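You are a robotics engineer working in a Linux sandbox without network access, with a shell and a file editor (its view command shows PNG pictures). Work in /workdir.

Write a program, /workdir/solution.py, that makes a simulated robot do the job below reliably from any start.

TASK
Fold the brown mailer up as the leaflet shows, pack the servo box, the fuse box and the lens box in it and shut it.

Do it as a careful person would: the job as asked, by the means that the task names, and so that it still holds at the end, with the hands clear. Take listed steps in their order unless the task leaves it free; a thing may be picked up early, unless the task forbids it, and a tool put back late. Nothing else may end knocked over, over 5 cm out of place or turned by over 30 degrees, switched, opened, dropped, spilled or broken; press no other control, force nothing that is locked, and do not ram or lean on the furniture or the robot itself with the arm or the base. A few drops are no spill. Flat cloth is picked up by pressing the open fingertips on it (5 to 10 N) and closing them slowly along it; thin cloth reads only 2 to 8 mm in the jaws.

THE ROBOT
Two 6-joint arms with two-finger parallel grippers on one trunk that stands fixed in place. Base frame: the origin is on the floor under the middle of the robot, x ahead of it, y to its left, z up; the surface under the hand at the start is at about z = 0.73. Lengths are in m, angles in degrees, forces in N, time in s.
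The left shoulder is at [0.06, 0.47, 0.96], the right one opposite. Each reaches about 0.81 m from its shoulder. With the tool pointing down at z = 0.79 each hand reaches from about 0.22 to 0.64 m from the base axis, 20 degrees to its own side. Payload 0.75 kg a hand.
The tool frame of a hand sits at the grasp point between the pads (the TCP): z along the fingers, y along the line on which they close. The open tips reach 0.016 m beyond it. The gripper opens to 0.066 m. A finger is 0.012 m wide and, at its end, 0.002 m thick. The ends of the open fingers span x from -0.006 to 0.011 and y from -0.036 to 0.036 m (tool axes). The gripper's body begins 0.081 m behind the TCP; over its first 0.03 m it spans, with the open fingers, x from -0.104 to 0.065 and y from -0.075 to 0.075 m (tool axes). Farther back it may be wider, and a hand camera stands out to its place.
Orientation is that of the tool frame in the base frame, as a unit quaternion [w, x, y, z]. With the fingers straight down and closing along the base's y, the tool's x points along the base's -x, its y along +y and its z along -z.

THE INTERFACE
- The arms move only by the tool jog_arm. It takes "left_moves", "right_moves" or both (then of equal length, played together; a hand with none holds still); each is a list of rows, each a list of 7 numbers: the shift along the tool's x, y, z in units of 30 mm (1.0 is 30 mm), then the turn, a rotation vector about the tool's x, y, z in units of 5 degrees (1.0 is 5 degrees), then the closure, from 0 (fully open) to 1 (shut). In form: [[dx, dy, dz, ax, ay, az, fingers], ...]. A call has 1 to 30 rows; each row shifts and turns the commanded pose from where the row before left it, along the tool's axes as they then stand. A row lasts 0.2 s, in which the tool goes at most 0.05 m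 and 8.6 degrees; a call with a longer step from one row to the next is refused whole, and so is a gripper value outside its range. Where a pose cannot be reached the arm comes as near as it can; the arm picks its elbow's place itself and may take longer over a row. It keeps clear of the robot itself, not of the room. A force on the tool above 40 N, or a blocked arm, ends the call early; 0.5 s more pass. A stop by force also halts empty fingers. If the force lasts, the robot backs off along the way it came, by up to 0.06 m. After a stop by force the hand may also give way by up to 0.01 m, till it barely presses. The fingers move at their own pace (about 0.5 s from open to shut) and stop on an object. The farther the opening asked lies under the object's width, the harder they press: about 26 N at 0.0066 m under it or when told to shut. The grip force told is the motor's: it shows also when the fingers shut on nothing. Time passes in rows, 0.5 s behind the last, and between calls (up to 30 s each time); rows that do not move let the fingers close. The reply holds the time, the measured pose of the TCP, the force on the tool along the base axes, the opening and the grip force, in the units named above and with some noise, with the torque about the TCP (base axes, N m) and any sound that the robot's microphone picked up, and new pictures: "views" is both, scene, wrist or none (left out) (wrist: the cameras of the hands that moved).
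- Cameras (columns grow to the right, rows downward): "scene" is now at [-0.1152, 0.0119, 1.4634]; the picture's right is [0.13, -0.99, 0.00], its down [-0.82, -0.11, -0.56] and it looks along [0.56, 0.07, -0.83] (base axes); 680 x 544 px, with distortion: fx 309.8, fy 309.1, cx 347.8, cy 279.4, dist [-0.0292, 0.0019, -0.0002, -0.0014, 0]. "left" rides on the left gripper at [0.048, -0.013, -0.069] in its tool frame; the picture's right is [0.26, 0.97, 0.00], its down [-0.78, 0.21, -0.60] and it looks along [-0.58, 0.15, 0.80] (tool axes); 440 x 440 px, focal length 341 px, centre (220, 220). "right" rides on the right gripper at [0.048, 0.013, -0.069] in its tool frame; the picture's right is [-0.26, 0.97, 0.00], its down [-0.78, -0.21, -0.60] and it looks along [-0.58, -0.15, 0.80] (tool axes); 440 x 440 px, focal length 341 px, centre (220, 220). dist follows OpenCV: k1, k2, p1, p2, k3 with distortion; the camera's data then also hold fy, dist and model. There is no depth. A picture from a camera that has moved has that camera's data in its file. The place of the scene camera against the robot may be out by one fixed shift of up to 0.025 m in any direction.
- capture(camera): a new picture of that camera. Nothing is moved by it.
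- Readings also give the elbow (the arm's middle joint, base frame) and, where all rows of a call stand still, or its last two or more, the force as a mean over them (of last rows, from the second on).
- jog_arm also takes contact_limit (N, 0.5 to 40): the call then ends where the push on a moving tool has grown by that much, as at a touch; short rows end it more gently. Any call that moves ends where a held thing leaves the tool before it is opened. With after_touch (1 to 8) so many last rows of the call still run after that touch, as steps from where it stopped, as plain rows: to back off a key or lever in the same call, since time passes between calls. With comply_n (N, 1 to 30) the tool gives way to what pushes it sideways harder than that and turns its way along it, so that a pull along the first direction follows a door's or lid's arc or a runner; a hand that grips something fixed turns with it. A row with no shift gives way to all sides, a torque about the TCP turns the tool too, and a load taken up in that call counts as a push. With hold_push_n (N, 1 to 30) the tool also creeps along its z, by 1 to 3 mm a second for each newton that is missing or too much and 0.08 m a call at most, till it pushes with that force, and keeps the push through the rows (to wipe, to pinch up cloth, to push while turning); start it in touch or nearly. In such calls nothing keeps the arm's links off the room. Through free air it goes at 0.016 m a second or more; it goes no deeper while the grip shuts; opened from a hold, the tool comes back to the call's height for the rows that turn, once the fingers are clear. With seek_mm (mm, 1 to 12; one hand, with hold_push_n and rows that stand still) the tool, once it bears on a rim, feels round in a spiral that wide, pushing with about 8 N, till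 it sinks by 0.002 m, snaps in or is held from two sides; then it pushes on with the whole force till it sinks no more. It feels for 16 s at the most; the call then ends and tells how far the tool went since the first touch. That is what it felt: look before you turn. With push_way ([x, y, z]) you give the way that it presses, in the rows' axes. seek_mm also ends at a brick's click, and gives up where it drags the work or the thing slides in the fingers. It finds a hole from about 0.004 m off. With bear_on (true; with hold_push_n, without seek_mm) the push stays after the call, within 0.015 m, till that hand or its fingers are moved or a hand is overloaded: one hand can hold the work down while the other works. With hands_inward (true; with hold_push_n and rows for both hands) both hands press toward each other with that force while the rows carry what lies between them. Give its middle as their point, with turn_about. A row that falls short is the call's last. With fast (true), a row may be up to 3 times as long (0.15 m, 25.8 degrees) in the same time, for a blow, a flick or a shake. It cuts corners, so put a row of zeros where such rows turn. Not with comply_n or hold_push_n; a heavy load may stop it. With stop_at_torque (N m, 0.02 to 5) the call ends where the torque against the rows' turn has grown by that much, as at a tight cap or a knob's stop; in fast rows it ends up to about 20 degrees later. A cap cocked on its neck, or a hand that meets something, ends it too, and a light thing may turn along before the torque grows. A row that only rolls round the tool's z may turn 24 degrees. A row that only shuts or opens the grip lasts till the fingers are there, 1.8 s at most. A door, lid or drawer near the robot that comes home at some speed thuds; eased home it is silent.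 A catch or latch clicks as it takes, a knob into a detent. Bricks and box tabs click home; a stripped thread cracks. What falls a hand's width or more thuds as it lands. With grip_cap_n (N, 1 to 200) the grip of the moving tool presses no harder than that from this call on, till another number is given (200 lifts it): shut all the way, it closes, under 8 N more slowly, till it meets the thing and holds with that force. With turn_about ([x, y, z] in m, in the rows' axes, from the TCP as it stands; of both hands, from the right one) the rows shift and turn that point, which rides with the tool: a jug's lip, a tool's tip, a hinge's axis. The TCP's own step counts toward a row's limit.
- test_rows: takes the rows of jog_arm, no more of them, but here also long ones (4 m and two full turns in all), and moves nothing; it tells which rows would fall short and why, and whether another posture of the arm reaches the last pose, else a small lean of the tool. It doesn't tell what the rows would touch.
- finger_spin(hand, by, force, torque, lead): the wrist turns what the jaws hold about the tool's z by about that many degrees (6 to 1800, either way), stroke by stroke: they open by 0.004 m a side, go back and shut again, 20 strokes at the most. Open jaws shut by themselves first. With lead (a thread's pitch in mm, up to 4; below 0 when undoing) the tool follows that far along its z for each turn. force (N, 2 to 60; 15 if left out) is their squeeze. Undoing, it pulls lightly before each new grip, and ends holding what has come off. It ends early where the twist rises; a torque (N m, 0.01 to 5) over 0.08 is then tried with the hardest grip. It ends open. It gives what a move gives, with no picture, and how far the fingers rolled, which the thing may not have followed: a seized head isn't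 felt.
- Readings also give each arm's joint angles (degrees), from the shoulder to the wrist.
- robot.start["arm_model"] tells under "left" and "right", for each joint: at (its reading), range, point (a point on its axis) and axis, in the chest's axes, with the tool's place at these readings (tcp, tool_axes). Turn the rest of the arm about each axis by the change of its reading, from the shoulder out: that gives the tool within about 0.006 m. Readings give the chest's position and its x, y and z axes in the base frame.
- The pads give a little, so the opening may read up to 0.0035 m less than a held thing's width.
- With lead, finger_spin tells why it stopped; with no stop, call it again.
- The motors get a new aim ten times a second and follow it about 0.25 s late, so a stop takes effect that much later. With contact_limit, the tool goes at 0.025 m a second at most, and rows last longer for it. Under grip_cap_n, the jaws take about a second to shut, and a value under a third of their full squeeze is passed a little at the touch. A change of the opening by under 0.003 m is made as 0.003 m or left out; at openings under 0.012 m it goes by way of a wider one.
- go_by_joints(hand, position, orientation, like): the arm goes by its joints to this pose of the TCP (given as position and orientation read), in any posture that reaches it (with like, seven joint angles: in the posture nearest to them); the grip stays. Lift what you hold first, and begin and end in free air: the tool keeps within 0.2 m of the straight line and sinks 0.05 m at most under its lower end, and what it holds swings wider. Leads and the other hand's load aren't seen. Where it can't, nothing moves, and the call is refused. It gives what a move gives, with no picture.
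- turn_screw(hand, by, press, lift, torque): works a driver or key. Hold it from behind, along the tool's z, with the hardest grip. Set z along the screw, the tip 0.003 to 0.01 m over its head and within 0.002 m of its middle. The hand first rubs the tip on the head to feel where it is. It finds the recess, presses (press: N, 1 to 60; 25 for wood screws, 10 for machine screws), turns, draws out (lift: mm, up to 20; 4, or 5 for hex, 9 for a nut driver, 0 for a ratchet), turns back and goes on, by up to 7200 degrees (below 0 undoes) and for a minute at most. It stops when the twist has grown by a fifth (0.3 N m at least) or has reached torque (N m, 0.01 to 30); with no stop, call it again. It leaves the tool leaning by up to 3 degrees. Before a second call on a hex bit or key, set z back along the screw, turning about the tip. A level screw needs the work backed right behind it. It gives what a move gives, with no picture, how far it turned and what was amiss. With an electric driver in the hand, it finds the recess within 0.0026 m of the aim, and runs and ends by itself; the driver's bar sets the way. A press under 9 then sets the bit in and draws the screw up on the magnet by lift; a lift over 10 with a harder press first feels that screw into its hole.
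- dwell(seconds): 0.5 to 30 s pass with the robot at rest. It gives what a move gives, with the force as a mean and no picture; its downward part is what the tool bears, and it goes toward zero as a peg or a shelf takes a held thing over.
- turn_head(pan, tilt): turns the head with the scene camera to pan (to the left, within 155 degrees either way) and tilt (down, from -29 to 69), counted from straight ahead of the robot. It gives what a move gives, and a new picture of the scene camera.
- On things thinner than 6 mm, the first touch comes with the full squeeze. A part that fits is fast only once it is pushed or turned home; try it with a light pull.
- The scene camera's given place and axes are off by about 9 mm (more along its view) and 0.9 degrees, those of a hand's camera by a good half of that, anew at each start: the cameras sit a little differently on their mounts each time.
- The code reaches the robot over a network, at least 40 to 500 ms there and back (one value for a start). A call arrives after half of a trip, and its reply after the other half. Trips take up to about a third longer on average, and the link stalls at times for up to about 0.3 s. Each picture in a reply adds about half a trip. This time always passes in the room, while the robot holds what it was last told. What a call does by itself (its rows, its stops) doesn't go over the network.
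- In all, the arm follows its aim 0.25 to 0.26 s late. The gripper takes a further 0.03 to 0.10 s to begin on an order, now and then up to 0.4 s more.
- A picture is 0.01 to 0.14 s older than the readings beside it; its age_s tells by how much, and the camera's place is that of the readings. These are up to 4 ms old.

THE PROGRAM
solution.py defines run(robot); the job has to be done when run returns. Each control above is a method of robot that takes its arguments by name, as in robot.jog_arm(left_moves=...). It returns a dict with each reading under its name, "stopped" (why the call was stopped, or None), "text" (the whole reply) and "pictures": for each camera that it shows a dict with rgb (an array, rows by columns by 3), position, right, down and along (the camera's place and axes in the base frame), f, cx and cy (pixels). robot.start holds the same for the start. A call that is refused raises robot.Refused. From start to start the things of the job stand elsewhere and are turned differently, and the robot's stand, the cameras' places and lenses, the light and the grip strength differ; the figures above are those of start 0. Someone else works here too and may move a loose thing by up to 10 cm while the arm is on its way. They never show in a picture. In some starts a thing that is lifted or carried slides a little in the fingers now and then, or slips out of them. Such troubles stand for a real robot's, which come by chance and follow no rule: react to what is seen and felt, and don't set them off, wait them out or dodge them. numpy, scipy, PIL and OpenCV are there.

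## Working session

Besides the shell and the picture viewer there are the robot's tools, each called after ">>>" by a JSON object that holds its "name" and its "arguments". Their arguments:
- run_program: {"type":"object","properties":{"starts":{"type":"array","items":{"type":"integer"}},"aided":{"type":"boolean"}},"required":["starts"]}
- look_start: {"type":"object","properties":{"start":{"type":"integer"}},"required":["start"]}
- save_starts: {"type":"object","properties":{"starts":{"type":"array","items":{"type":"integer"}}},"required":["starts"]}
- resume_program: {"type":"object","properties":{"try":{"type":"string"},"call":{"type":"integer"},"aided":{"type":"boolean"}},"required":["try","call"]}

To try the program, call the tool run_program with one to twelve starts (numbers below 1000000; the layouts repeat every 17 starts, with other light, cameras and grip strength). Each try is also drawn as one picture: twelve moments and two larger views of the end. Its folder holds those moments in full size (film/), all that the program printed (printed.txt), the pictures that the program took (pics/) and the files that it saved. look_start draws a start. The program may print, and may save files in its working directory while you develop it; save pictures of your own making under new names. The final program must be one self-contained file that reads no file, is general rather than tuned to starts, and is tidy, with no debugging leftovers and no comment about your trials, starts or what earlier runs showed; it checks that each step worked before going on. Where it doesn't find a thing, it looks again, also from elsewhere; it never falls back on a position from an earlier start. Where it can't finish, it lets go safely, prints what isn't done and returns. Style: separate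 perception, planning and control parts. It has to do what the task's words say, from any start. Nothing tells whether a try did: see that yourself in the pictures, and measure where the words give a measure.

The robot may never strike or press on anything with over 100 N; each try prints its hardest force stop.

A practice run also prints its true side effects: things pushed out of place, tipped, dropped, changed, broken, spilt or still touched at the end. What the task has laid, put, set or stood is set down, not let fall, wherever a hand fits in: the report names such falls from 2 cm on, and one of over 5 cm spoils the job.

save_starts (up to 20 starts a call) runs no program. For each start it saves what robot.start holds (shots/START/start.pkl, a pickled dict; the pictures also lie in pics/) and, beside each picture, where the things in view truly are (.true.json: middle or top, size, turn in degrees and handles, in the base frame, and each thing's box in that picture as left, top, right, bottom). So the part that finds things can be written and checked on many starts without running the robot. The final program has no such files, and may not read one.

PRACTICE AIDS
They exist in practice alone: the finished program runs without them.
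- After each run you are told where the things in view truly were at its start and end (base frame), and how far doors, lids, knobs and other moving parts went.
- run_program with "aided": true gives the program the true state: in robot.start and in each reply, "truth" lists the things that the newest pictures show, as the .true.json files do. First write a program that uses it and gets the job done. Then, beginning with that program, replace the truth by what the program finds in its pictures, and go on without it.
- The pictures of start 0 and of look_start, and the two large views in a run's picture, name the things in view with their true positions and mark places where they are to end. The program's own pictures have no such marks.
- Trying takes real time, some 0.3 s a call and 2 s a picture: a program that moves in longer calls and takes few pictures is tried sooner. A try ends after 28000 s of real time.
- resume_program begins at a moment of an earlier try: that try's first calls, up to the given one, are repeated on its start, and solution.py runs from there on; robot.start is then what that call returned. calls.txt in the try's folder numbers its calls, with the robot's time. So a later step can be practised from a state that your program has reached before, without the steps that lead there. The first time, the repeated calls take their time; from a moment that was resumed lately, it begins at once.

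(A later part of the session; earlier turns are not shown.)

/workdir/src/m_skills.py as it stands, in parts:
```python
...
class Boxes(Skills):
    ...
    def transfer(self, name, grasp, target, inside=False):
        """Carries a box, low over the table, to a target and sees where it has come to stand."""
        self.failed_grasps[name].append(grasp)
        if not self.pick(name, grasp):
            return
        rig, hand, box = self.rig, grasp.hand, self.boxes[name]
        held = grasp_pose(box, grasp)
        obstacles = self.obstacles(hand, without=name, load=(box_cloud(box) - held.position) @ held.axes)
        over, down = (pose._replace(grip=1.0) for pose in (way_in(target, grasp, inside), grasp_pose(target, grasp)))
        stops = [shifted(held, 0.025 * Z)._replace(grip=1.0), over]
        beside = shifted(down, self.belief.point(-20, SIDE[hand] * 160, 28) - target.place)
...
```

>>> {"name": "run_program", "arguments": {"starts": [2,3,6,7,9,10,11,15], "aided": true}}

```text
start 2: the program ran to its end; ended at 1723 s after 688 calls; force stops 0; side effects: none; picture: runs/086_start2/film.png
truly, at the start (base frame, m): brown mailer middle [0.318, -0.034, 0.731], turned -114.0 degrees; servo box middle [0.349, -0.276, 0.739], turned 32.0 degrees; brown mailer inside top [0.322, -0.036, 0.733], turned -114.0 degrees; fuse box middle [0.408, 0.239, 0.739], turned 119.0 degrees; lens box middle [0.269, 0.169, 0.739], turned 66.0 degrees; brown mailer left front ear middle [0.288, 0.105, 0.731], turned to -0.0 degrees (shut 90.0, open 0.0); brown mailer left wall top middle [0.382, 0.108, 0.731], turned to 0.0 degrees (shut 90.0, open 0.0); brown mailer left inner wall middle [0.395, 0.138, 0.731], turned to 0.0 degrees (shut 90.0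, open 0.0); brown mailer left outer wall middle [0.368, 0.078, 0.731], turned to -0.0 degrees (shut 90.0, open 0.0); brown mailer right back ear middle [0.349, -0.174, 0.731], turned to 0.0 degrees (shut 90.0, open 0.0); brown mailer right outer wall middle [0.269, -0.147, 0.731], turned to -0.0 degrees (shut 90.0, open 0.0); brown mailer back wall middle [0.397, -0.069, 0.731], turned to -0.0 degrees (shut 90.0, open 0.0); brown mailer right wall top middle [0.255, -0.177, 0.731], turned to 0.0 degrees (shut 90.0, open 0.0); brown mailer left back ear middle [0.442, 0.036, 0.731], turned to 0.0 degrees (shut 90.0, open 0.0); brown mailer front wall middle [0.24, 0.0, 0.731], turned to 0.0 degrees (shut 90.0, open 0.0); brown mailer right inner wall middle [0.242, -0.206, 0.731], turned to 0.0 degrees (shut 90.0, open 0.0)
truly, at the end (base frame, m): brown mailer middle [0.384, -0.028, 0.731], turned -89.0 degrees; servo box middle [0.339, -0.21, 0.739], turned 91.0 degrees; brown mailer inside top [0.388, -0.028, 0.733], turned -89.0 degrees; fuse box middle [0.4, 0.268, 0.739], turned -1.0 degrees; lens box middle [0.276, 0.256, 0.739], turned 0.0 degrees; brown mailer right wall top middle [0.386, -0.118, 0.791], turned to 86.3 degrees (shut 90.0, open 0.0); brown mailer right outer wall middle [0.386, -0.121, 0.761], turned to 89.5 degrees (shut 90.0, open 0.0); brown mailer right inner wall middle [0.386, -0.114, 0.762], turned to 93.0 degrees (shut 90.0, open 0.0); brown mailer right lid wing middle [0.443, -0.13, 0.846], turned to 0.4 degrees (shut 90.0, open 0.0); brown mailer front wall middle [0.327, -0.029, 0.761], turned to 89.9 degrees (shut 90.0, open 0.0); measuring glass middle [0.355, 0.38, 0.763], turned -70.0 degrees; brown mailer lid middle [0.441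, -0.027, 0.845], turned to -0.2 degrees (shut 90.0, open 0.0); hopper cover middle [0.25, 0.445, 0.742], turned -90.0 degrees; brown mailer tuck flap middle [0.442, -0.027, 0.926], turned to 0.5 degrees (shut 90.0, open 0.0); brown mailer back wall middle [0.441, -0.027, 0.761], turned to 89.5 degrees (shut 90.0, open 0.0); clamp knob middle [0.23, 0.565, 0.741], turned -90.0 degrees
truly, parts that move: brown mailer left front ear turns from 90 (shut) to 0 (open) degrees: -0 at the start, -4.3 to 160.4 on the way, 89.6 at the end; brown mailer left wall top turns from 90 (shut) to 0 (open) degrees: 0 at the start, -0.5 to 98.9 on the way, 86.9 at the end; brown mailer left inner wall turns from 90 (shut) to 0 (open) degrees: 0 at the start, 0 to 109.7 on the way, 92.9 at the end; brown mailer left outer wall turns from 90 (shut) to 0 (open) degrees: -0 at the start, -0.2 to 93.7 on the way, 89.6 at the end; brown mailer right back ear turns from 90 (shut) to 0 (open) degrees: 0 at the start, -4.4 to 148.8 on the way, 89.5 at the end; brown mailer right outer wall turns from 90 (shut) to 0 (open) degrees: -0 at the start, -3.2 to 90.6 on the way, 89.5 at the end; brown mailer back wall turns from 90 (shut) to 0 (open) degrees: -0 at the start, -0.1 to 137.7 on the way, 89.5 at the end; brown mailer right wall top turns from 90 (shut) to 0 (open) degrees: 0 at the start, -1.4 to 98.1 on the way, 86.3 at the end
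CRASH

start 3: the program ran to its end; ended at 682 s after 344 calls; force stops 0; side effects: mailer right roll is still touched; picture: runs/086_start3/film.png
truly, at the start (base frame, m): brown mailer middle [0.277, 0.036, 0.731], turned -106.0 degrees; servo box middle [0.373, -0.202, 0.739], turned -158.0 degrees; brown mailer inside top [0.281, 0.035, 0.733], turned -106.0 degrees; fuse box middle [0.292, 0.298, 0.739], turned -170.0 degrees; lens box middle [0.476, 0.29, 0.739], turned 120.0 degrees; brown mailer left inner wall middle [0.329, 0.217, 0.731], turned to 0.0 degrees (shut 90.0, open 0.0); brown mailer left wall top middle [0.32, 0.186, 0.731], turned to 0.0 degrees (shut 90.0, open 0.0); brown mailer left outer wall middle [0.311, 0.155, 0.731], turned to -0.0 degrees (shut 90.0, open 0.0); brown mailer left back ear middle [0.39, 0.124, 0.731], turned to 0.0 degrees (shut 90.0, open 0.0); measuring glass middle [0.355, 0.43, 0.763], turned -70.0 degrees; brown mailer left front ear middle [0.227, 0.17, 0.731], turned to -0.0 degrees (shut 90.0, open 0.0); brown mailer right outer wall middle [0.243, -0.082, 0.731], turned to -0.0 degrees (shut 90.0, open 0.0); brown mailer right back ear middle [0.327, -0.097, 0.731], turned to 0.0 degrees (shut 90.0, open 0.0); brown mailer left lid wing middle [0.47, 0.089, 0.731], turned to 0.0 degrees (shut 90.0, open 0.0); glass cradle middle [0.46, 0.435, 0.742], turned -90.0 degrees; brown mailer back wall middle [0.36, 0.013, 0.731], turned to -0.0 degrees (shut 90.0, open 0.0)
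truly, at the end (base frame, m): brown mailer middle [0.382, 0.003, 0.732], turned -89.0 degrees; servo box middle [0.3, -0.245, 0.739], turned -179.0 degrees; brown mailer inside top [0.386, 0.003, 0.733], turned -89.0 degrees; fuse box middle [0.375, 0.31, 0.739], turned -169.0 degrees; lens box middle [0.476, 0.29, 0.739], turned 120.0 degrees; brown mailer right wall top middle [0.384, -0.152, 0.731], turned to -0.3 degrees (shut 90.0, open 0.0); brown mailer right inner wall middle [0.385, -0.183, 0.741], turned to 18.8 degrees (shut 90.0, open 0.0); brown mailer right outer wall middle [0.384, -0.12, 0.731], turned to -0.1 degrees (shut 90.0, open 0.0); brown mailer right back ear middle [0.448, -0.111, 0.759], turned to -1.0 degrees (shut 90.0, open 0.0); brown mailer right front ear middle [0.299, -0.113, 0.732], turned to 0.9 degrees (shut 90.0, open 0.0); brown mailer right lid wing middle [0.469, -0.099, 0.843], turned to 0.6 degrees (shut 90.0, open 0.0); brown mailer left front ear middle [0.296, 0.117, 0.732], turned to 0.2 degrees (shut 90.0, open 0.0); brown mailer back wall middle [0.446, 0.004, 0.76], turned to 75.1 degrees (shut 90.0, open 0.0); brown mailer front wall middle [0.297, 0.002, 0.732], turned to 0.2 degrees (shut 90.0, open 0.0); brown mailer left outer wall middle [0.38, 0.126, 0.732], turned to 0.2 degrees (shut 90.0, open 0.0); brown mailer left wall top middle [0.38, 0.159, 0.732], turned to 0.3 degrees (shut 90.0, open 0.0)
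truly, parts that move: brown mailer left inner wall turns from 90 (shut) to 0 (open) degrees: 0 at the start, 0 to 44.2 on the way, 18.1 at the end; brown mailer left wall top turns from 90 (shut) to 0 (open) degrees: 0 at the start, -0.6 to 1 on the way, 0.3 at the end; brown mailer left outer wall turns from 90 (shut) to 0 (open) degrees: -0 at the start, -0.3 to 0.3 on the way, 0.2 at the end; brown mailer left back ear turns from 90 (shut) to 0 (open) degrees: 0 at the start, -1.3 to 0.3 on the way, -1 at the end; brown mailer left front ear turns from 90 (shut) to 0 (open) degrees: -0 at the start, -0 to 0.2 on the way, 0.2 at the end; brown mailer right outer wall turns from 90 (shut) to 0 (open) degrees: -0 at the start, -6.8 to 2.6 on the way, -0.1 at the end; brown mailer right back ear turns from 90 (shut) to 0 (open) degrees: 0 at the start, -4.3 to 2.2 on the way, -1 at the end; brown mailer left lid wing turns from 90 (shut) to 0 (open) degrees: 0 at the start, -21.5 to 40.8 on the way, 2.1 at the end
STOPPED in raise the front wall: could not fold the front part

start 6: the program ran to its end; ended at 1871 s after 772 calls; force stops 0; side effects: none; picture: runs/086_start6/film.png
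truly, at the start (base frame, m): brown mailer middle [0.344, 0.061, 0.731], turned -100.0 degrees; servo box middle [0.464, -0.163, 0.739], turned 73.0 degrees; brown mailer inside top [0.348, 0.061, 0.733], turned -100.0 degrees; fuse box middle [0.3, 0.353, 0.739], turned -173.0 degrees; lens box middle [0.423, 0.326, 0.739], turned 26.0 degrees; measuring glass middle [0.405, 0.43, 0.763], turned -70.0 degrees; brown mailer right outer wall middle [0.322, -0.06, 0.731], turned to -0.0 degrees (shut 90.0, open 0.0); brown mailer right front ear middle [0.241, -0.037, 0.731], turned to -0.0 degrees (shut 90.0, open 0.0); brown mailer right wall top middle [0.317, -0.092, 0.731], turned to 0.0 degrees (shut 90.0, open 0.0); brown mailer right inner wall middle [0.311, -0.124, 0.731], turned to 0.0 degrees (shut 90.0, open 0.0); hopper cover middle [0.3, 0.495, 0.742], turned -90.0 degrees; brown mailer left inner wall middle [0.377, 0.247, 0.731], turned to 0.0 degrees (shut 90.0, open 0.0); brown mailer right back ear middle [0.407, -0.067, 0.731], turned to 0.0 degrees (shut 90.0, open 0.0); brown mailer left wall top middle [0.371, 0.215, 0.731], turned to 0.0 degrees (shut 90.0, open 0.0); brown mailer front wall middle [0.26, 0.076, 0.731], turned to 0.0 degrees (shut 90.0, open 0.0); glass cradle middle [0.51, 0.435, 0.742], turned -90.0 degrees
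truly, at the end (base frame, m): brown mailer middle [0.379, 0.002, 0.732], turned -89.0 degrees; servo box middle [0.481, -0.197, 0.739], turned 44.0 degrees; brown mailer inside top [0.383, 0.002, 0.733], turned -89.0 degrees; fuse box middle [0.3, 0.353, 0.739], turned -173.0 degrees; lens box middle [0.423, 0.326, 0.739], turned 26.0 degrees; measuring glass middle [0.405, 0.43, 0.763], turned -70.0 degrees; hopper cover middle [0.3, 0.495, 0.742], turned -90.0 degrees; clamp knob middle [0.28, 0.615, 0.741], turned -90.0 degrees; swing arm middle [0.359, 0.612, 0.741], turned -96.0 degrees; brown mailer right inner wall middle [0.382, -0.181, 0.747], turned to 33.7 degrees (shut 90.0, open 0.0); glass cradle middle [0.51, 0.435, 0.742], turned -90.0 degrees; brown mailer right wall top middle [0.382, -0.154, 0.732], turned to -0.8 degrees (shut 90.0, open 0.0); brown mailer left lid wing middle [0.436, 0.107, 0.846], turned to 1.2 degrees (shut 90.0, open 0.0); brown mailer right lid wing middle [0.439, -0.101, 0.846], turned to 0.2 degrees (shut 90.0, open 0.0); stand base middle [0.49, 0.605, 0.741], turned -90.0 degrees; brown mailer left wall top middle [0.378, 0.092, 0.791], turned to 87.6 degrees (shut 90.0, open 0.0)
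truly, parts that move: brown mailer right outer wall turns from 90 (shut) to 0 (open) degrees: -0 at the start, -2.6 to 14.4 on the way, -0.4 at the end; brown mailer right front ear turns from 90 (shut) to 0 (open) degrees: -0 at the start, -0 to 161.8 on the way, 78.7 at the end; brown mailer right wall top turns from 90 (shut) to 0 (open) degrees: 0 at the start, -1.3 to 15 on the way, -0.8 at the end; brown mailer right inner wall turns from 90 (shut) to 0 (open) degrees: 0 at the start, 0 to 66.3 on the way, 33.7 at the end; brown mailer left inner wall turns from 90 (shut) to 0 (open) degrees: 0 at the start, 0 to 105 on the way, 91.7 at the end; brown mailer right back ear turns from 90 (shut) to 0 (open) degrees: 0 at the start, -4.1 to 147.4 on the way, 72.3 at the end; brown mailer left wall top turns from 90 (shut) to 0 (open) degrees: 0 at the start, -2.2 to 98.2 on the way, 87.6 at the end; brown mailer front wall turns from 90 (shut) to 0 (open) degrees: 0 at the start, 0 to 132.9 on the way, 89.6 at the end
STOPPED in fold and lock the side walls: could not lock the right wall

start 7: the program ran to its end; ended at 1971 s after 804 calls; force stops 0; side effects: none; picture: runs/086_start7/film.png
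truly, at the start (base frame, m): brown mailer middle [0.347, -0.014, 0.731], turned -53.0 degrees; servo box middle [0.503, -0.252, 0.739], turned 179.0 degrees; brown mailer inside top [0.35, -0.012, 0.733], turned -53.0 degrees; fuse box middle [0.31, 0.279, 0.739], turned 149.0 degrees; lens box middle [0.314, 0.212, 0.739], turned -167.0 degrees; brown mailer left back ear middle [0.346, 0.129, 0.731], turned to 0.0 degrees (shut 90.0, open 0.0); brown mailer left wall top middle [0.254, 0.111, 0.731], turned to 0.0 degrees (shut 90.0, open 0.0); brown mailer left outer wall middle [0.273, 0.085, 0.731], turned to -0.0 degrees (shut 90.0, open 0.0); brown mailer left inner wall middle [0.234, 0.137, 0.731], turned to 0.0 degrees (shut 90.0, open 0.0); brown mailer left lid wing middle [0.422, 0.172, 0.731], turned to 0.0 degrees (shut 90.0, open 0.0); brown mailer front wall middle [0.278, -0.065, 0.731], turned to 0.0 degrees (shut 90.0, open 0.0); brown mailer back wall middle [0.416, 0.038, 0.731], turned to -0.0 degrees (shut 90.0, open 0.0); measuring glass middle [0.405, 0.33, 0.763], turned -70.0 degrees; brown mailer left front ear middle [0.21, 0.027, 0.731], turned to -0.0 degrees (shut 90.0, open 0.0); brown mailer lid middle [0.483, 0.088, 0.731], turned to -0.0 degrees (shut 90.0, open 0.0); brown mailer right front ear middle [0.348, -0.157, 0.731], turned to -0.0 degrees (shut 90.0, open 0.0)
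truly, at the end (base frame, m): brown mailer middle [0.387, -0.06, 0.732], turned -89.0 degrees; servo box middle [0.393, -0.092, 0.742], turned -179.0 degrees; brown mailer inside top [0.391, -0.06, 0.733], turned -89.0 degrees; fuse box middle [0.416, -0.034, 0.742], turned 89.0 degrees; lens box middle [0.368, -0.034, 0.742], turned -89.0 degrees; hopper cover middle [0.3, 0.395, 0.742], turned -90.0 degrees; clamp knob middle [0.28, 0.515, 0.741], turned -90.0 degrees; measuring glass middle [0.405, 0.33, 0.763], turned -70.0 degrees; swing arm middle [0.359, 0.512, 0.741], turned -96.0 degrees; brown mailer right wall top middle [0.389, -0.15, 0.791], turned to 81.9 degrees (shut 90.0, open 0.0); stand base middle [0.49, 0.505, 0.741], turned -90.0 degrees; glass cradle middle [0.51, 0.335, 0.742], turned -90.0 degrees; brown mailer right outer wall middle [0.389, -0.153, 0.761], turned to 89.6 degrees (shut 90.0, open 0.0); brown mailer right inner wall middle [0.389, -0.146, 0.762], turned to 97.4 degrees (shut 90.0, open 0.0); brown mailer right lid wing middle [0.39, -0.137, 0.767], turned to 102.8 degrees (shut 90.0, open 0.0); stopper rod middle [0.408, 0.69, 0.806], turned -90.0 degrees
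truly, parts that move: brown mailer left back ear turns from 90 (shut) to 0 (open) degrees: 0 at the start, -4.4 to 150.3 on the way, 89.5 at the end; brown mailer left wall top turns from 90 (shut) to 0 (open) degrees: 0 at the start, -0.3 to 98.1 on the way, 94.9 at the end; brown mailer left outer wall turns from 90 (shut) to 0 (open) degrees: -0 at the start, -2.5 to 90.6 on the way, 89.6 at the end; brown mailer left inner wall turns from 90 (shut) to 0 (open) degrees: 0 at the start, 0 to 110.6 on the way, 84.5 at the end; brown mailer left lid wing turns from 90 (shut) to 0 (open) degrees: 0 at the start, 0 to 172 on the way, 102.8 at the end; brown mailer front wall turns from 90 (shut) to 0 (open) degrees: 0 at the start, 0 to 132.3 on the way, 89.4 at the end; brown mailer back wall turns from 90 (shut) to 0 (open) degrees: -0 at the start, -0.1 to 137.6 on the way, 90.9 at the end; brown mailer left front ear turns from 90 (shut) to 0 (open) degrees: -0 at the start, -0 to 159.5 on the way, 89.5 at the end
DONE

start 9: the program ran to its end; ended at 2081 s after 870 calls; force stops 0; side effects: none; picture: runs/086_start9/film.png
truly, at the start (base frame, m): brown mailer middle [0.279, 0.081, 0.731], turned -121.0 degrees; servo box middle [0.36, -0.196, 0.739], turned -162.0 degrees; brown mailer inside top [0.283, 0.078, 0.733], turned -121.0 degrees; fuse box middle [0.517, 0.248, 0.739], turned -29.0 degrees; lens box middle [0.258, 0.316, 0.739], turned -136.0 degrees; brown mailer right lid wing middle [0.371, -0.097, 0.731], turned to 0.0 degrees (shut 90.0, open 0.0); brown mailer right back ear middle [0.291, -0.062, 0.731], turned to 0.0 degrees (shut 90.0, open 0.0); brown mailer lid middle [0.425, -0.008, 0.731], turned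 to -0.0 degrees (shut 90.0, open 0.0); brown mailer back wall middle [0.353, 0.036, 0.731], turned to -0.0 degrees (shut 90.0, open 0.0); brown mailer right outer wall middle [0.215, -0.024, 0.731], turned to -0.0 degrees (shut 90.0, open 0.0); brown mailer right wall top middle [0.198, -0.052, 0.731], turned to 0.0 degrees (shut 90.0, open 0.0); brown mailer tuck flap middle [0.493, -0.051, 0.731], turned to -0.0 degrees (shut 90.0, open 0.0); brown mailer right inner wall middle [0.181, -0.08, 0.731], turned to 0.0 degrees (shut 90.0, open 0.0); measuring glass middle [0.355, 0.43, 0.763], turned -70.0 degrees; brown mailer left lid wing middle [0.479, 0.079, 0.731], turned to 0.0 degrees (shut 90.0, open 0.0); brown mailer left back ear middle [0.411, 0.134, 0.731], turned to 0.0 degrees (shut 90.0, open 0.0)
truly, at the end (base frame, m): brown mailer middle [0.381, 0.025, 0.731], turned -86.0 degrees; servo box middle [0.47, -0.204, 0.739], turned -90.0 degrees; brown mailer inside top [0.385, 0.025, 0.733], turned -86.0 degrees; fuse box middle [0.523, 0.243, 0.739], turned -90.0 degrees; lens box middle [0.258, 0.316, 0.739], turned -136.0 degrees; measuring glass middle [0.355, 0.43, 0.763], turned -70.0 degrees; hopper cover middle [0.25, 0.495, 0.742], turned -90.0 degrees; glass cradle middle [0.46, 0.435, 0.742], turned -90.0 degrees; clamp knob middle [0.23, 0.615, 0.741], turned -90.0 degrees; swing arm middle [0.309, 0.612, 0.741], turned -96.0 degrees; brown mailer left lid wing middle [0.43, 0.132, 0.846], turned to 1.1 degrees (shut 90.0, open 0.0); brown mailer right inner wall middle [0.392, -0.158, 0.748], turned to 36.3 degrees (shut 90.0, open 0.0); brown mailer left wall top middle [0.375, 0.115, 0.791], turned to 86.9 degrees (shut 90.0, open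 0.0); stand base middle [0.44, 0.605, 0.741], turned -90.0 degrees; brown mailer left outer wall middle [0.375, 0.118, 0.761], turned to 89.5 degrees (shut 90.0, open 0.0); brown mailer left inner wall middle [0.375, 0.111, 0.762], turned to 92.4 degrees (shut 90.0, open 0.0)
truly, parts that move: brown mailer right lid wing turns from 90 (shut) to 0 (open) degrees: 0 at the start, 0 to 0.7 on the way, 0.2 at the end; brown mailer right back ear turns from 90 (shut) to 0 (open) degrees: 0 at the start, -3.7 to 148.1 on the way, 68.1 at the end; brown mailer lid turns from 90 (shut) to 0 (open) degrees: -0 at the start, -0.8 to 12.1 on the way, -0 at the end; brown mailer back wall turns from 90 (shut) to 0 (open) degrees: -0 at the start, -0.1 to 137.2 on the way, 89.8 at the end; brown mailer right outer wall turns from 90 (shut) to 0 (open) degrees: -0 at the start, -3.2 to 7.5 on the way, 0.1 at the end; brown mailer right wall top turns from 90 (shut) to 0 (open) degrees: 0 at the start, -1 to 14.2 on the way, -0.7 at the end; brown mailer tuck flap turns from 90 (shut) to 0 (open) degrees: -0 at the start, -0 to 1.5 on the way, 0.4 at the end; brown mailer right inner wall turns from 90 (shut) to 0 (open) degrees: 0 at the start, 0 to 72.2 on the way, 36.3 at the end
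STOPPED in fold and lock the side walls: could not lock the right wall

start 10: the program ran to its end; ended at 226 s after 100 calls; force stops 0; side effects: none; picture: runs/086_start10/film.png
truly, at the start (base frame, m): brown mailer middle [0.318, 0.015, 0.731], turned -116.0 degrees; servo box middle [0.341, -0.228, 0.739], turned 113.0 degrees; brown mailer inside top [0.321, 0.014, 0.733], turned -116.0 degrees; fuse box middle [0.52, 0.158, 0.739], turned 13.0 degrees; lens box middle [0.235, 0.292, 0.739], turned -89.0 degrees; brown mailer left inner wall middle [0.399, 0.185, 0.731], turned to 0.0 degrees (shut 90.0, open 0.0); brown mailer left wall top middle [0.385, 0.156, 0.731], turned to 0.0 degrees (shut 90.0, open 0.0); brown mailer left outer wall middle [0.371, 0.126, 0.731], turned to -0.0 degrees (shut 90.0, open 0.0); brown mailer left front ear middle [0.291, 0.156, 0.731], turned to -0.0 degrees (shut 90.0, open 0.0); measuring glass middle [0.355, 0.38, 0.763], turned -70.0 degrees; brown mailer left back ear middle [0.444, 0.082, 0.731], turned to 0.0 degrees (shut 90.0, open 0.0); brown mailer front wall middle [0.24, 0.053, 0.731], turned to 0.0 degrees (shut 90.0, open 0.0); glass cradle middle [0.46, 0.385, 0.742], turned -90.0 degrees; brown mailer right outer wall middle [0.264, -0.095, 0.731], turned to -0.0 degrees (shut 90.0, open 0.0); brown mailer right wall top middle [0.25, -0.125, 0.731], turned to 0.0 degrees (shut 90.0, open 0.0); brown mailer back wall middle [0.395, -0.022, 0.731], turned to -0.0 degrees (shut 90.0, open 0.0)
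truly, at the end (base frame, m): brown mailer middle [0.318, 0.015, 0.731], turned -116.0 degrees; servo box middle [0.323, -0.298, 0.739], turned 0.0 degrees; brown mailer inside top [0.321, 0.014, 0.733], turned -116.0 degrees; fuse box middle [0.552, 0.219, 0.739], turned 11.0 degrees; lens box middle [0.235, 0.292, 0.739], turned -89.0 degrees; brown mailer left back ear middle [0.444, 0.082, 0.731], turned to 0.0 degrees (shut 90.0, open 0.0); brown mailer left inner wall middle [0.399, 0.185, 0.731], turned to 0.0 degrees (shut 90.0, open 0.0); brown mailer left wall top middle [0.385, 0.156, 0.731], turned to 0.0 degrees (shut 90.0, open 0.0); brown mailer left outer wall middle [0.371, 0.126, 0.731], turned to -0.0 degrees (shut 90.0, open 0.0); brown mailer left lid wing middle [0.517, 0.035, 0.731], turned to 0.0 degrees (shut 90.0, open 0.0); brown mailer left front ear middle [0.291, 0.156, 0.731], turned to -0.0 degrees (shut 90.0, open 0.0); brown mailer back wall middle [0.395, -0.022, 0.731], turned to -0.0 degrees (shut 90.0, open 0.0); brown mailer lid middle [0.471, -0.059, 0.731], turned to -0.0 degrees (shut 90.0, open 0.0); parcel tape roll middle [0.68, 0.24, 0.754], turned 90.0 degrees; mailer leaflet middle [0.674, -0.025, 0.875], turned -90.0 degrees; glass cradle middle [0.46, 0.385, 0.742], turned -90.0 degrees
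truly, parts that move: brown mailer left inner wall turns from 90 (shut) to 0 (open) degrees: 0 at the start, 0 to 0 on the way, 0 at the end; brown mailer left wall top turns from 90 (shut) to 0 (open) degrees: 0 at the start, 0 to 0 on the way, 0 at the end; brown mailer left outer wall turns from 90 (shut) to 0 (open) degrees: -0 at the start, -0 to -0 on the way, -0 at the end; brown mailer left front ear turns from 90 (shut) to 0 (open) degrees: -0 at the start, -0 to -0 on the way, -0 at the end; brown mailer left back ear turns from 90 (shut) to 0 (open) degrees: 0 at the start, 0 to 0 on the way, 0 at the end; brown mailer front wall turns from 90 (shut) to 0 (open) degrees: 0 at the start, 0 to 0 on the way, 0 at the end; brown mailer right outer wall turns from 90 (shut) to 0 (open) degrees: -0 at the start, -0 to -0 on the way, -0 at the end; brown mailer right wall top turns from 90 (shut) to 0 (open) degrees: 0 at the start, 0 to 0 on the way, 0 at the end
CRASH

start 11: the program ran to its end; ended at 1369 s after 602 calls; force stops 0; side effects: none; picture: runs/086_start11/film.png
truly, at the start (base frame, m): brown mailer middle [0.3, 0.184, 0.731], turned -114.0 degrees; servo box middle [0.326, -0.127, 0.739], turned -19.0 degrees; brown mailer inside top [0.303, 0.182, 0.733], turned -114.0 degrees; fuse box middle [0.284, 0.432, 0.739], turned -134.0 degrees; lens box middle [0.463, 0.411, 0.739], turned 69.0 degrees; brown mailer right outer wall middle [0.249, 0.072, 0.731], turned to -0.0 degrees (shut 90.0, open 0.0); brown mailer right wall top middle [0.236, 0.042, 0.731], turned to 0.0 degrees (shut 90.0, open 0.0); brown mailer right back ear middle [0.33, 0.045, 0.731], turned to 0.0 degrees (shut 90.0, open 0.0); brown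 mailer right inner wall middle [0.222, 0.012, 0.731], turned to 0.0 degrees (shut 90.0, open 0.0); measuring glass middle [0.355, 0.53, 0.763], turned -70.0 degrees; brown mailer right lid wing middle [0.413, 0.019, 0.731], turned to 0.0 degrees (shut 90.0, open 0.0); brown mailer back wall middle [0.378, 0.149, 0.731], turned to -0.0 degrees (shut 90.0, open 0.0); brown mailer front wall middle [0.222, 0.219, 0.731], turned to 0.0 degrees (shut 90.0, open 0.0); brown mailer left inner wall middle [0.377, 0.356, 0.731], turned to 0.0 degrees (shut 90.0, open 0.0); brown mailer lid middle [0.455, 0.114, 0.731], turned to -0.0 degrees (shut 90.0, open 0.0); glass cradle middle [0.46, 0.535, 0.742], turned -90.0 degrees
truly, at the end (base frame, m): brown mailer middle [0.375, 0.055, 0.731], turned -93.0 degrees; servo box middle [0.483, -0.147, 0.739], turned -180.0 degrees; brown mailer inside top [0.379, 0.054, 0.733], turned -93.0 degrees; fuse box middle [0.284, 0.432, 0.739], turned -134.0 degrees; lens box middle [0.463, 0.411, 0.739], turned 69.0 degrees; measuring glass middle [0.355, 0.53, 0.763], turned -70.0 degrees; brown mailer left inner wall middle [0.384, 0.237, 0.749], turned to 35.3 degrees (shut 90.0, open 0.0); hopper cover middle [0.25, 0.595, 0.742], turned -90.0 degrees; brown mailer left wall top middle [0.382, 0.21, 0.732], turned to -0.5 degrees (shut 90.0, open 0.0); brown mailer left front ear middle [0.332, 0.146, 0.768], turned to 91.9 degrees (shut 90.0, open 0.0); glass cradle middle [0.46, 0.535, 0.742], turned -90.0 degrees; brown mailer left outer wall middle [0.381, 0.178, 0.732], turned to 0.4 degrees (shut 90.0, open 0.0); brown mailer left lid wing middle [0.485, 0.153, 0.835], turned to 1.4 degrees (shut 90.0, open 0.0); brown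 mailer left back ear middle [0.425, 0.143, 0.768], turned to 87.5 degrees (shut 90.0, open 0.0); brown mailer right inner wall middle [0.366, -0.132, 0.739], turned to 15.3 degrees (shut 90.0, open 0.0); clamp knob middle [0.23, 0.715, 0.741], turned -90.0 degrees
truly, parts that move: brown mailer right outer wall turns from 90 (shut) to 0 (open) degrees: -0 at the start, -4.8 to 2.4 on the way, 0.2 at the end; brown mailer right wall top turns from 90 (shut) to 0 (open) degrees: 0 at the start, -0.8 to 1.6 on the way, -0.2 at the end; brown mailer right back ear turns from 90 (shut) to 0 (open) degrees: 0 at the start, -3.8 to 144.5 on the way, 85.5 at the end; brown mailer right inner wall turns from 90 (shut) to 0 (open) degrees: 0 at the start, 0 to 43.5 on the way, 15.3 at the end; brown mailer right lid wing turns from 90 (shut) to 0 (open) degrees: 0 at the start, 0 to 1.4 on the way, 0.6 at the end; brown mailer back wall turns from 90 (shut) to 0 (open) degrees: -0 at the start, -0.1 to 137.2 on the way, 64.4 at the end; brown mailer front wall turns from 90 (shut) to 0 (open) degrees: 0 at the start, 0 to 129.2 on the way, 63.3 at the end; brown mailer left inner wall turns from 90 (shut) to 0 (open) degrees: 0 at the start, 0 to 68.7 on the way, 35.3 at the end
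STOPPED in fold and lock the side walls: could not lock the left wall

start 15: the program ran to its end; ended at 1280 s after 596 calls; force stops 0; side effects: none; picture: runs/086_start15/film.png
truly, at the start (base frame, m): brown mailer middle [0.23, 0.191, 0.731], turned -107.0 degrees; servo box middle [0.45, -0.067, 0.739], turned -84.0 degrees; brown mailer inside top [0.234, 0.19, 0.733], turned -107.0 degrees; fuse box middle [0.394, 0.412, 0.739], turned 25.0 degrees; lens box middle [0.439, 0.321, 0.739], turned -70.0 degrees; brown mailer right back ear middle [0.278, 0.057, 0.731], turned to 0.0 degrees (shut 90.0, open 0.0); brown mailer right outer wall middle [0.195, 0.073, 0.731], turned to -0.0 degrees (shut 90.0, open 0.0); brown mailer right wall top middle [0.185, 0.042, 0.731], turned to 0.0 degrees (shut 90.0, open 0.0); brown mailer right lid wing middle [0.364, 0.042, 0.731], turned to 0.0 degrees (shut 90.0, open 0.0); brown mailer right inner wall middle [0.176, 0.011, 0.731], turned to 0.0 degrees (shut 90.0, open 0.0); brown mailer back wall middle [0.313, 0.166, 0.731], turned to -0.0 degrees (shut 90.0, open 0.0); brown mailer lid middle [0.393, 0.142, 0.731], turned to -0.0 degrees (shut 90.0, open 0.0); measuring glass middle [0.305, 0.48, 0.763], turned -70.0 degrees; brown mailer tuck flap middle [0.471, 0.118, 0.731], turned to -0.0 degrees (shut 90.0, open 0.0); brown mailer left inner wall middle [0.284, 0.371, 0.731], turned to 0.0 degrees (shut 90.0, open 0.0); brown mailer left wall top middle [0.275, 0.34, 0.731], turned to 0.0 degrees (shut 90.0, open 0.0)
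truly, at the end (base frame, m): brown mailer middle [0.37, 0.012, 0.731], turned -94.0 degrees; servo box middle [0.509, -0.155, 0.739], turned -179.0 degrees; brown mailer inside top [0.374, 0.012, 0.733], turned -94.0 degrees; fuse box middle [0.394, 0.412, 0.739], turned 25.0 degrees; lens box middle [0.439, 0.321, 0.739], turned -70.0 degrees; measuring glass middle [0.305, 0.48, 0.763], turned -70.0 degrees; glass cradle middle [0.41, 0.485, 0.742], turned -90.0 degrees; brown mailer left inner wall middle [0.383, 0.195, 0.748], turned to 34.0 degrees (shut 90.0, open 0.0); brown mailer right inner wall middle [0.358, -0.173, 0.744], turned to 25.9 degrees (shut 90.0, open 0.0); swing arm middle [0.259, 0.662, 0.741], turned -96.0 degrees; brown mailer left wall top middle [0.381, 0.168, 0.732], turned to -0.7 degrees (shut 90.0, open 0.0); brown mailer right wall top middle [0.36, -0.143, 0.732], turned to -0.4 degrees (shut 90.0, open 0.0); stand base middle [0.39, 0.655, 0.741], turned -90.0 degrees; brown mailer left front ear middle [0.329, 0.103, 0.768], turned to 94.1 degrees (shut 90.0, open 0.0); brown mailer left outer wall middle [0.378, 0.135, 0.732], turned to 0.2 degrees (shut 90.0, open 0.0); brown mailer right outer wall middle [0.362, -0.11, 0.732], turned to 0.3 degrees (shut 90.0, open 0.0)
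truly, parts that move: brown mailer right back ear turns from 90 (shut) to 0 (open) degrees: 0 at the start, -1.4 to 145.6 on the way, 86.1 at the end; brown mailer right outer wall turns from 90 (shut) to 0 (open) degrees: -0 at the start, -6.4 to 2.4 on the way, 0.3 at the end; brown mailer right wall top turns from 90 (shut) to 0 (open) degrees: 0 at the start, -1.4 to 4.7 on the way, -0.4 at the end; brown mailer right lid wing turns from 90 (shut) to 0 (open) degrees: 0 at the start, 0 to 0.7 on the way, 0.3 at the end; brown mailer right inner wall turns from 90 (shut) to 0 (open) degrees: 0 at the start, 0 to 59.2 on the way, 25.9 at the end; brown mailer back wall turns from 90 (shut) to 0 (open) degrees: -0 at the start, -0.1 to 135.4 on the way, 63.9 at the end; brown mailer lid turns from 90 (shut) to 0 (open) degrees: -0 at the start, -0 to 11.5 on the way, 0.2 at the end; brown mailer tuck flap turns from 90 (shut) to 0 (open) degrees: -0 at the start, -0 to 9.7 on the way, 0.8 at the end
STOPPED in fold and lock the side walls: could not lock the left wall
```

```bash
cd /workdir; for s in 2 10; do grep -A25 Traceback runs/086_start$s/log.txt | tail -14 | cut -c1-160; done; for s in 2 3 6 7 9 11 15; do echo "-- $s"; grep -E '^(While|== .*(lock the|STEP fold and|STEP pack))' runs/086_start$s/log.txt | cut -c1-170; done; grep -c FALSE runs/086_*/log.txt
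```

```text
  File "solution.py", line 1812, in ensure
    act()
    ~~~^^
  File "solution.py", line 2686, in main
    checkpoint(self, aim)
    ~~~~~~~~~~^^^^^^^^^^^
  File "solution.py", line 2677, in checkpoint
    pickle.dump(dict(time=rig.reply['time'], calls=Dev.calls, step=Dev.step, truth=Dev.truth, belief=rig.belief.__dict__, arms=arms, clicks=rig.clicks, views=vi
    ~~~~~~~~~~~^^^^^^^^^^^^^^^^^^^^^^^^^^^^^^^^^^^^^^^^^^^^^^^^^^^^^^^^^^^^^^^^^^^^^^^^^^^^^^^^^^^^^^^^^^^^^^^^^^^^^^^^^^^^^^^^^^^^^^^^^^^^^^^^^^^^^^^^^^^^^^^^^
                     bay=job.bay and tuple(job.bay), boxes={n: tuple(b) for n, b in job.boxes.items()}), open(f'state_{Dev.calls}.pkl', 'wb'))
                     ^^^^^^^^^^^^^^^^^^^^^^^^^^^^^^^^^^^^^^^^^^^^^^^^^^^^^^^^^^^^^^^^^^^^^^^^^^^^^^^^^^^^^^^^^^^^^^^^^^^^^^^^^^^^^^^^^^^^^^^^^
_pickle.PicklingError: Can't pickle <class '<run_path>.Grasp'>: import of module '<run_path>' failed

RESULT CRASH t=1722 cpu=257 M384,-28,1 f=90 b=90 ro=90 rt=86 ri=93
  File "solution.py", line 2688, in main
    act()
    ~~~^^
  File "solution.py", line 2136, in tow
    make_room()
    ~~~~~~~~~^^
  File "solution.py", line 2132, in make_room
    self.make_room(swept_room(self.belief, flat) + work_room(self.bay, flat, FLAT_WORK_ROOM),
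    ~~~~~~~~~~~~~~^^^^^^^^^^^^^^^^^^^^^^^^^^^^^^^^^^^^^^^^^^^^^^^^^^^^^^^^^^^^^^^^^^^^^^^^^^^
                   work_room(self.bay, upright, UPRIGHT_WORK_ROOM))
                   ^^^^^^^^^^^^^^^^^^^^^^^^^^^^^^^^^^^^^^^^^^^^^^^^
  File "solution.py", line 2065, in make_room
    self.ensure("move the boxes out of the way", lambda: not standing_in(needed),
    ~~~~~~~~~~~^^^^^^^^^^^^^^^^^^^^^^^^^^^^^^^^^^^^^^^^^^^^^^^^^^^^^^^^^^^^^^^^^^
-- 2
== 440 t=1096 STEP fold and lock the side walls M379,-23,-2 f=68 b=64 lfe=96 lbe=87 li=18 rfe=96
== 440 t=1096 lock the left wall M379,-23,-2 f=68 b=64 lfe=96 lbe=87 li=18 rfe=96
While trying to lock the left wall: the wall's tabs have not caught.
== 534 t=1332 lock the left wall M379,-28,0 f=88 rfe=96 ri=28
== 588 t=1455 lock the right wall M382,-29,0 f=91 b=89 lfe=90 lt=86 rfe=98 rbe=89 ri=27
== 681 t=1706 STEP pack the boxes M384,-28,1 ro=90 rt=86 ri=93
-- 3
-- 6
== 413 t=931 STEP fold and lock the side walls M375,-8,0 f=67 b=65 lfe=96 lbe=89 li=25 rfe=97 rbe=88
== 413 t=931 lock the left wall M375,-8,0 f=67 b=65 lfe=96 lbe=89 li=25 rfe=97 rbe=88
While trying to lock the left wall: the wall's tabs have not caught.
== 509 t=1147 lock the left wall M375,-12,0 f=87 rfe=97 ri=16
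== 567 t=1257 lock the right wall M380,-4,0 f=90 b=90 lfe=90 lt=86 rfe=72 rbe=61 ri=16
While trying to lock the right wall: the wall has not come up.
== 619 t=1398 lock the right wall M379,-3,0 f=90 rfe=78 ri=28
While trying to lock the right wall: the wall has not come up.
== 670 t=1545 lock the right wall M379,0,0 f=90 rfe=78 ri=30
While trying to lock the right wall: the wall has not come up.
== 721 t=1705 lock the right wall M379,1,0 f=89 rfe=79 ri=32
While trying to lock the right wall: the wall has not come up.
-- 7
== 431 t=1004 STEP fold and lock the side walls M385,-63,3 f=66 b=63 lfe=95 rfe=96 rbe=86 ri=25
== 431 t=1004 lock the right wall M385,-63,3 f=66 b=63 lfe=95 rfe=96 rbe=86 ri=25
While trying to lock the right wall: the front and back walls do not stand upright.
== 486 t=1124 lock the right wall M385,-61,2 f=72 rfe=96 ro=39 ri=27
== 533 t=1229 lock the left wall M385,-58,2 f=88 b=91 lfe=100 lbe=94 li=16 rfe=90 rt=81
== 614 t=1424 STEP pack the boxes M386,-63,1 ro=90 rt=82 ri=98
-- 9
== 435 t=936 STEP fold and lock the side walls M385,-6,-4 f=65 b=64 lfe=93 lbe=86 li=22 rfe=94 rbe=88
== 435 t=936 lock the left wall M385,-6,-4 f=65 b=64 lfe=93 lbe=86 li=22 rfe=94 rbe=88
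While trying to lock the left wall: the wall's tabs have not caught.
== 534 t=1169 lock the left wall M384,-10,-3 f=87 rfe=93 ri=16
While trying to lock the left wall: the wall's tabs have not caught.
== 603 t=1326 lock the left wall M382,4,1 lt=85 ri=16
== 664 t=1462 lock the right wall M385,19,3,t2 f=91 b=91 lfe=90 lbe=90 lo=90 lt=86 li=93 rfe=43 rbe=45 ro=2 ri=16
While trying to lock the right wall: the wall has not come up.
== 717 t=1647 lock the right wall M382,18,3 f=90 lfe=90 lt=87 ri=29
While trying to lock the right wall: the right outer part is not to be seen.
== 772 t=1802 lock the right wall M382,22,3 lo=90 lt=87 li=92 ri=32
While trying to lock the right wall: the wall has not come up.
== 819 t=1937 lock the right wall M382,24,3 f=89 lfe=90 lo=90 lt=87 ri=34
While trying to lock the right wall: the wall has not come up.
-- 11
== 418 t=981 STEP fold and lock the side walls M388,64,-4 f=63 b=64 lfe=92 lbe=88 li=28 rfe=94 rbe=86
== 418 t=981 lock the left wall M388,64,-4 f=63 b=64 lfe=92 lbe=88 li=28 rfe=94 rbe=86
While trying to lock the left wall: the left outer part is not to be seen.
== 470 t=1098 lock the left wall M385,61,-3 f=63 b=64 lfe=92 lbe=88 li=31 ri=15
While trying to lock the left wall: the left outer part is not to be seen.
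== 520 t=1211 lock the left wall M382,59,-3 f=63 b=64 lfe=92 lbe=88 li=31 ri=15
While trying to lock the left wall: the wall has not come up.
== 561 t=1291 lock the left wall M379,57,-3 f=63 b=64 lfe=92 lbe=88 li=34 ri=15
While trying to lock the left wall: the wall has not come up.
-- 15
== 422 t=955 STEP fold and lock the side walls M380,19,-4 f=63 b=64 lfe=94 lbe=88 li=28 rfe=95 ri=26
== 422 t=955 lock the left wall M380,19,-4 f=63 b=64 lfe=94 lbe=88 li=28 rfe=95 ri=26
While trying to lock the left wall: the wall has not come up.
== 467 t=1044 lock the left wall M378,18,-4 f=63 lfe=94 li=31 ri=26
While trying to lock the left wall: the wall has not come up.
== 509 t=1119 lock the left wall M376,17,-5 f=63 lfe=94 li=31 ri=26
While trying to lock the left wall: the wall has not come up.
== 554 t=1204 lock the left wall M372,14,-4 f=63 lfe=94 li=33 ri=26
While trying to lock the left wall: the wall has not come up.
runs/086_start10/log.txt:0
runs/086_start11/log.txt:1
runs/086_start15/log.txt:0
runs/086_start2/log.txt:2
runs/086_start3/log.txt:0
runs/086_start6/log.txt:8
runs/086_start7/log.txt:5
runs/086_start9/log.txt:12
```

```bash
cd /workdir; sed -i 's/self.failed_grasps\[name\].append(grasp)/self.failed_grasps[name].append(tuple(grasp))/' src/m_skills.py; sed -n '/^WALL_LIFTING/,/^def inside_hold_pose/p' src/g_poses.py; grep -n "^def \|^[A-Z_]* =" src/g_poses.py | cut -c1-120
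```

```text
WALL_LIFTING = (  # outer, top and inner fold; the finger's reach past the inner hinge; lean, pitch, spin; opening; u; push
    (0, 0, 20, 52, 44, 0, 90, 40, 16, 0),
    (0, 3, 46, 50, 46, 0, 90, 40, 16, 1),
    (2, 4, 44, 34, 46, 0, 90, 40, 0, 1),
    (16, 9, 38, 37, 48, 0, 90, 40, 0, 2),
    (45, 10, 40, 40, 45, 0, 90, 40, 0, 2),
    (88, 10, 42, 41, 40, 0, 90, 40, 0, 2),
    (62, 4, 32, 41, 42, 0, 90, 40, 0, 1),
    (40, 0, 20, 41, 44, 0, 90, 40, 0, 0))
WALL_ROLLING = (
    (90, 6, 34, 6, 12, -19, 180, 34, 8, 3),
    (91, 40, 40, 6, 8, -22, 180, 34, 8, 9),
    (91, 68, 40, 7, 3, -24, 180, 34, 8, 7),
    (91, 88, 42, 9, 0, -24, 180, 34, 8, 4),
    (90, 94, 48, 27, 0, -24, 180, 38, 8, 2),
    (90, 96, 60, 52, 0, -24, 180, 38, 8, 1))


def wall_hinges(hand):
    return [f"{hand} {part}" for part in ("outer", "top", "inner")]


def lifting_keys(belief, hand):
    """Key values for sliding a finger under a side wall's edge, swinging the wall up and letting it spring back."""
    keys = np.array(WALL_LIFTING, float)
    keys[0, :3] = [belief.fold(name) for name in wall_hinges(hand)] - vec(0, 0, 3)
    keys[1:5, :3] = np.maximum(keys[1:5, :3], keys[0, :3] + (0, 0, 12))
    return keys


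def rolling_keys(belief, hand):
    """Key values for pushing a half-raised side wall upright and rolling it over its ears."""
    folds, keys = vec(*map(belief.fold, wall_hinges(hand))), np.array(WALL_ROLLING, float)
    keys[:, 1:3] = np.maximum(keys[:, 1:3], folds[1:])
    keys[0, -1] = np.interp(folds.sum(), (100, 150), (3, 6))
    rising = np.repeat(keys[:1], 2, 0)
    rising[:, :3] = folds, (folds + keys[0, :3]) / 2
    for column, values in zip((4, 5, 6), ((36, 26, 17, 12), (-3, -8, -14, -19), (115, 135, 160, 180))):
        rising[:, column] = np.interp(rising[:, :3].sum(1), (60, 75, 100, 130), values)
    return np.vstack([rising, keys])


def wall_pose(belief, hand, keys):
    """The finger that lifts a side wall or rolls it over its ears, and the direction in which it pushes."""
    *angles, reach, lean, pitch, spin, opening, u, _ = keys
    folds, inner, s = dict(zip(wall_hinges(hand), angles)), hand + " inner", SIDE[hand]
    axes = belief.axes @ attitude(hand, lean, pitch, spin)
    pose = pushing_pose(belief, inner, folds[inner], (u, s * (159 + reach)), axes, grip_for(opening), s, folds=folds)
    return off_table(pose, 1.5 * MM), inner_normal(belief, inner, folds)


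def over_wall_pose(belief, hand, u, v, z, opening):
    return at_tip(belief.point(u, SIDE[hand] * v, z), belief.axes @ attitude(hand, 0, -24, 180), grip_for(opening))


def wall_pinch_pose(belief, hand, opening):
    """The jaws round a rolled side wall at this opening, the outer finger at the outer wall."""
    return over_wall_pose(belief, hand, 8, 94.5 - opening / 2, 12, opening)


def inside_hold_pose(belief, hand, box):
3:def pushing_pose(belief, hinge, angle, spot, axes, grip=1.0, finger=0, panel=None, folds=None):
17:def inner_normal(belief, panel, folds):
21:def anchor_pose(belief, hand):
30:def towing_pose(belief, hand, hold):
35:def towed(pose, start, end):
42:NIP_LEVEL = -3.6  # the roll at which one finger stands on the card and the other just bears on the table
45:def nip_for(hand, part):
53:def nip_axes(outward, nip, roll):
59:def tilt_rise(nip):
64:def nip_pose(belief, nip, roll, opening=FULL_OPENING):
72:def curl_pose(belief, nip, start, angle):
83:def scoop_pose(belief, hand, v):
89:def wing_hold_pose(belief, hand, back, grip=1.0):
100:def back_push_pose(belief, hand, angle):
106:def ear_push_pose(belief, hand, wall, angle):
117:UPRIGHT = 88  # the angle of front and back wall at which a side wall rolls freely over their ears
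120:def floor_hold_pose(belief, hand):
125:def ear_span_pose(belief, hand, walls, start):
139:WALL_LIFTING = (  # outer, top and inner fold; the finger's reach past the inner hinge; lean, pitch, spin; opening; 
148:WALL_ROLLING = (
157:def wall_hinges(hand):
161:def lifting_keys(belief, hand):
169:def rolling_keys(belief, hand):
181:def wall_pose(belief, hand, keys):
190:def over_wall_pose(belief, hand, u, v, z, opening):
194:def wall_pinch_pose(belief, hand, opening):
199:def inside_hold_pose(belief, hand, box):
205:def wall_hold_pose(belief, hand):
211:def tuck_hold_pose(belief, hand, angle, grip=1.0):
216:def wing_pose(belief, hand, angle):
223:def crease_pose(belief, hand, lid, tuck):
230:def straddle_pose(belief, hand, lid, tuck, reach=31):
237:def lid_press_pose(belief, hand, lid, opening=52, pitch=-12):
```

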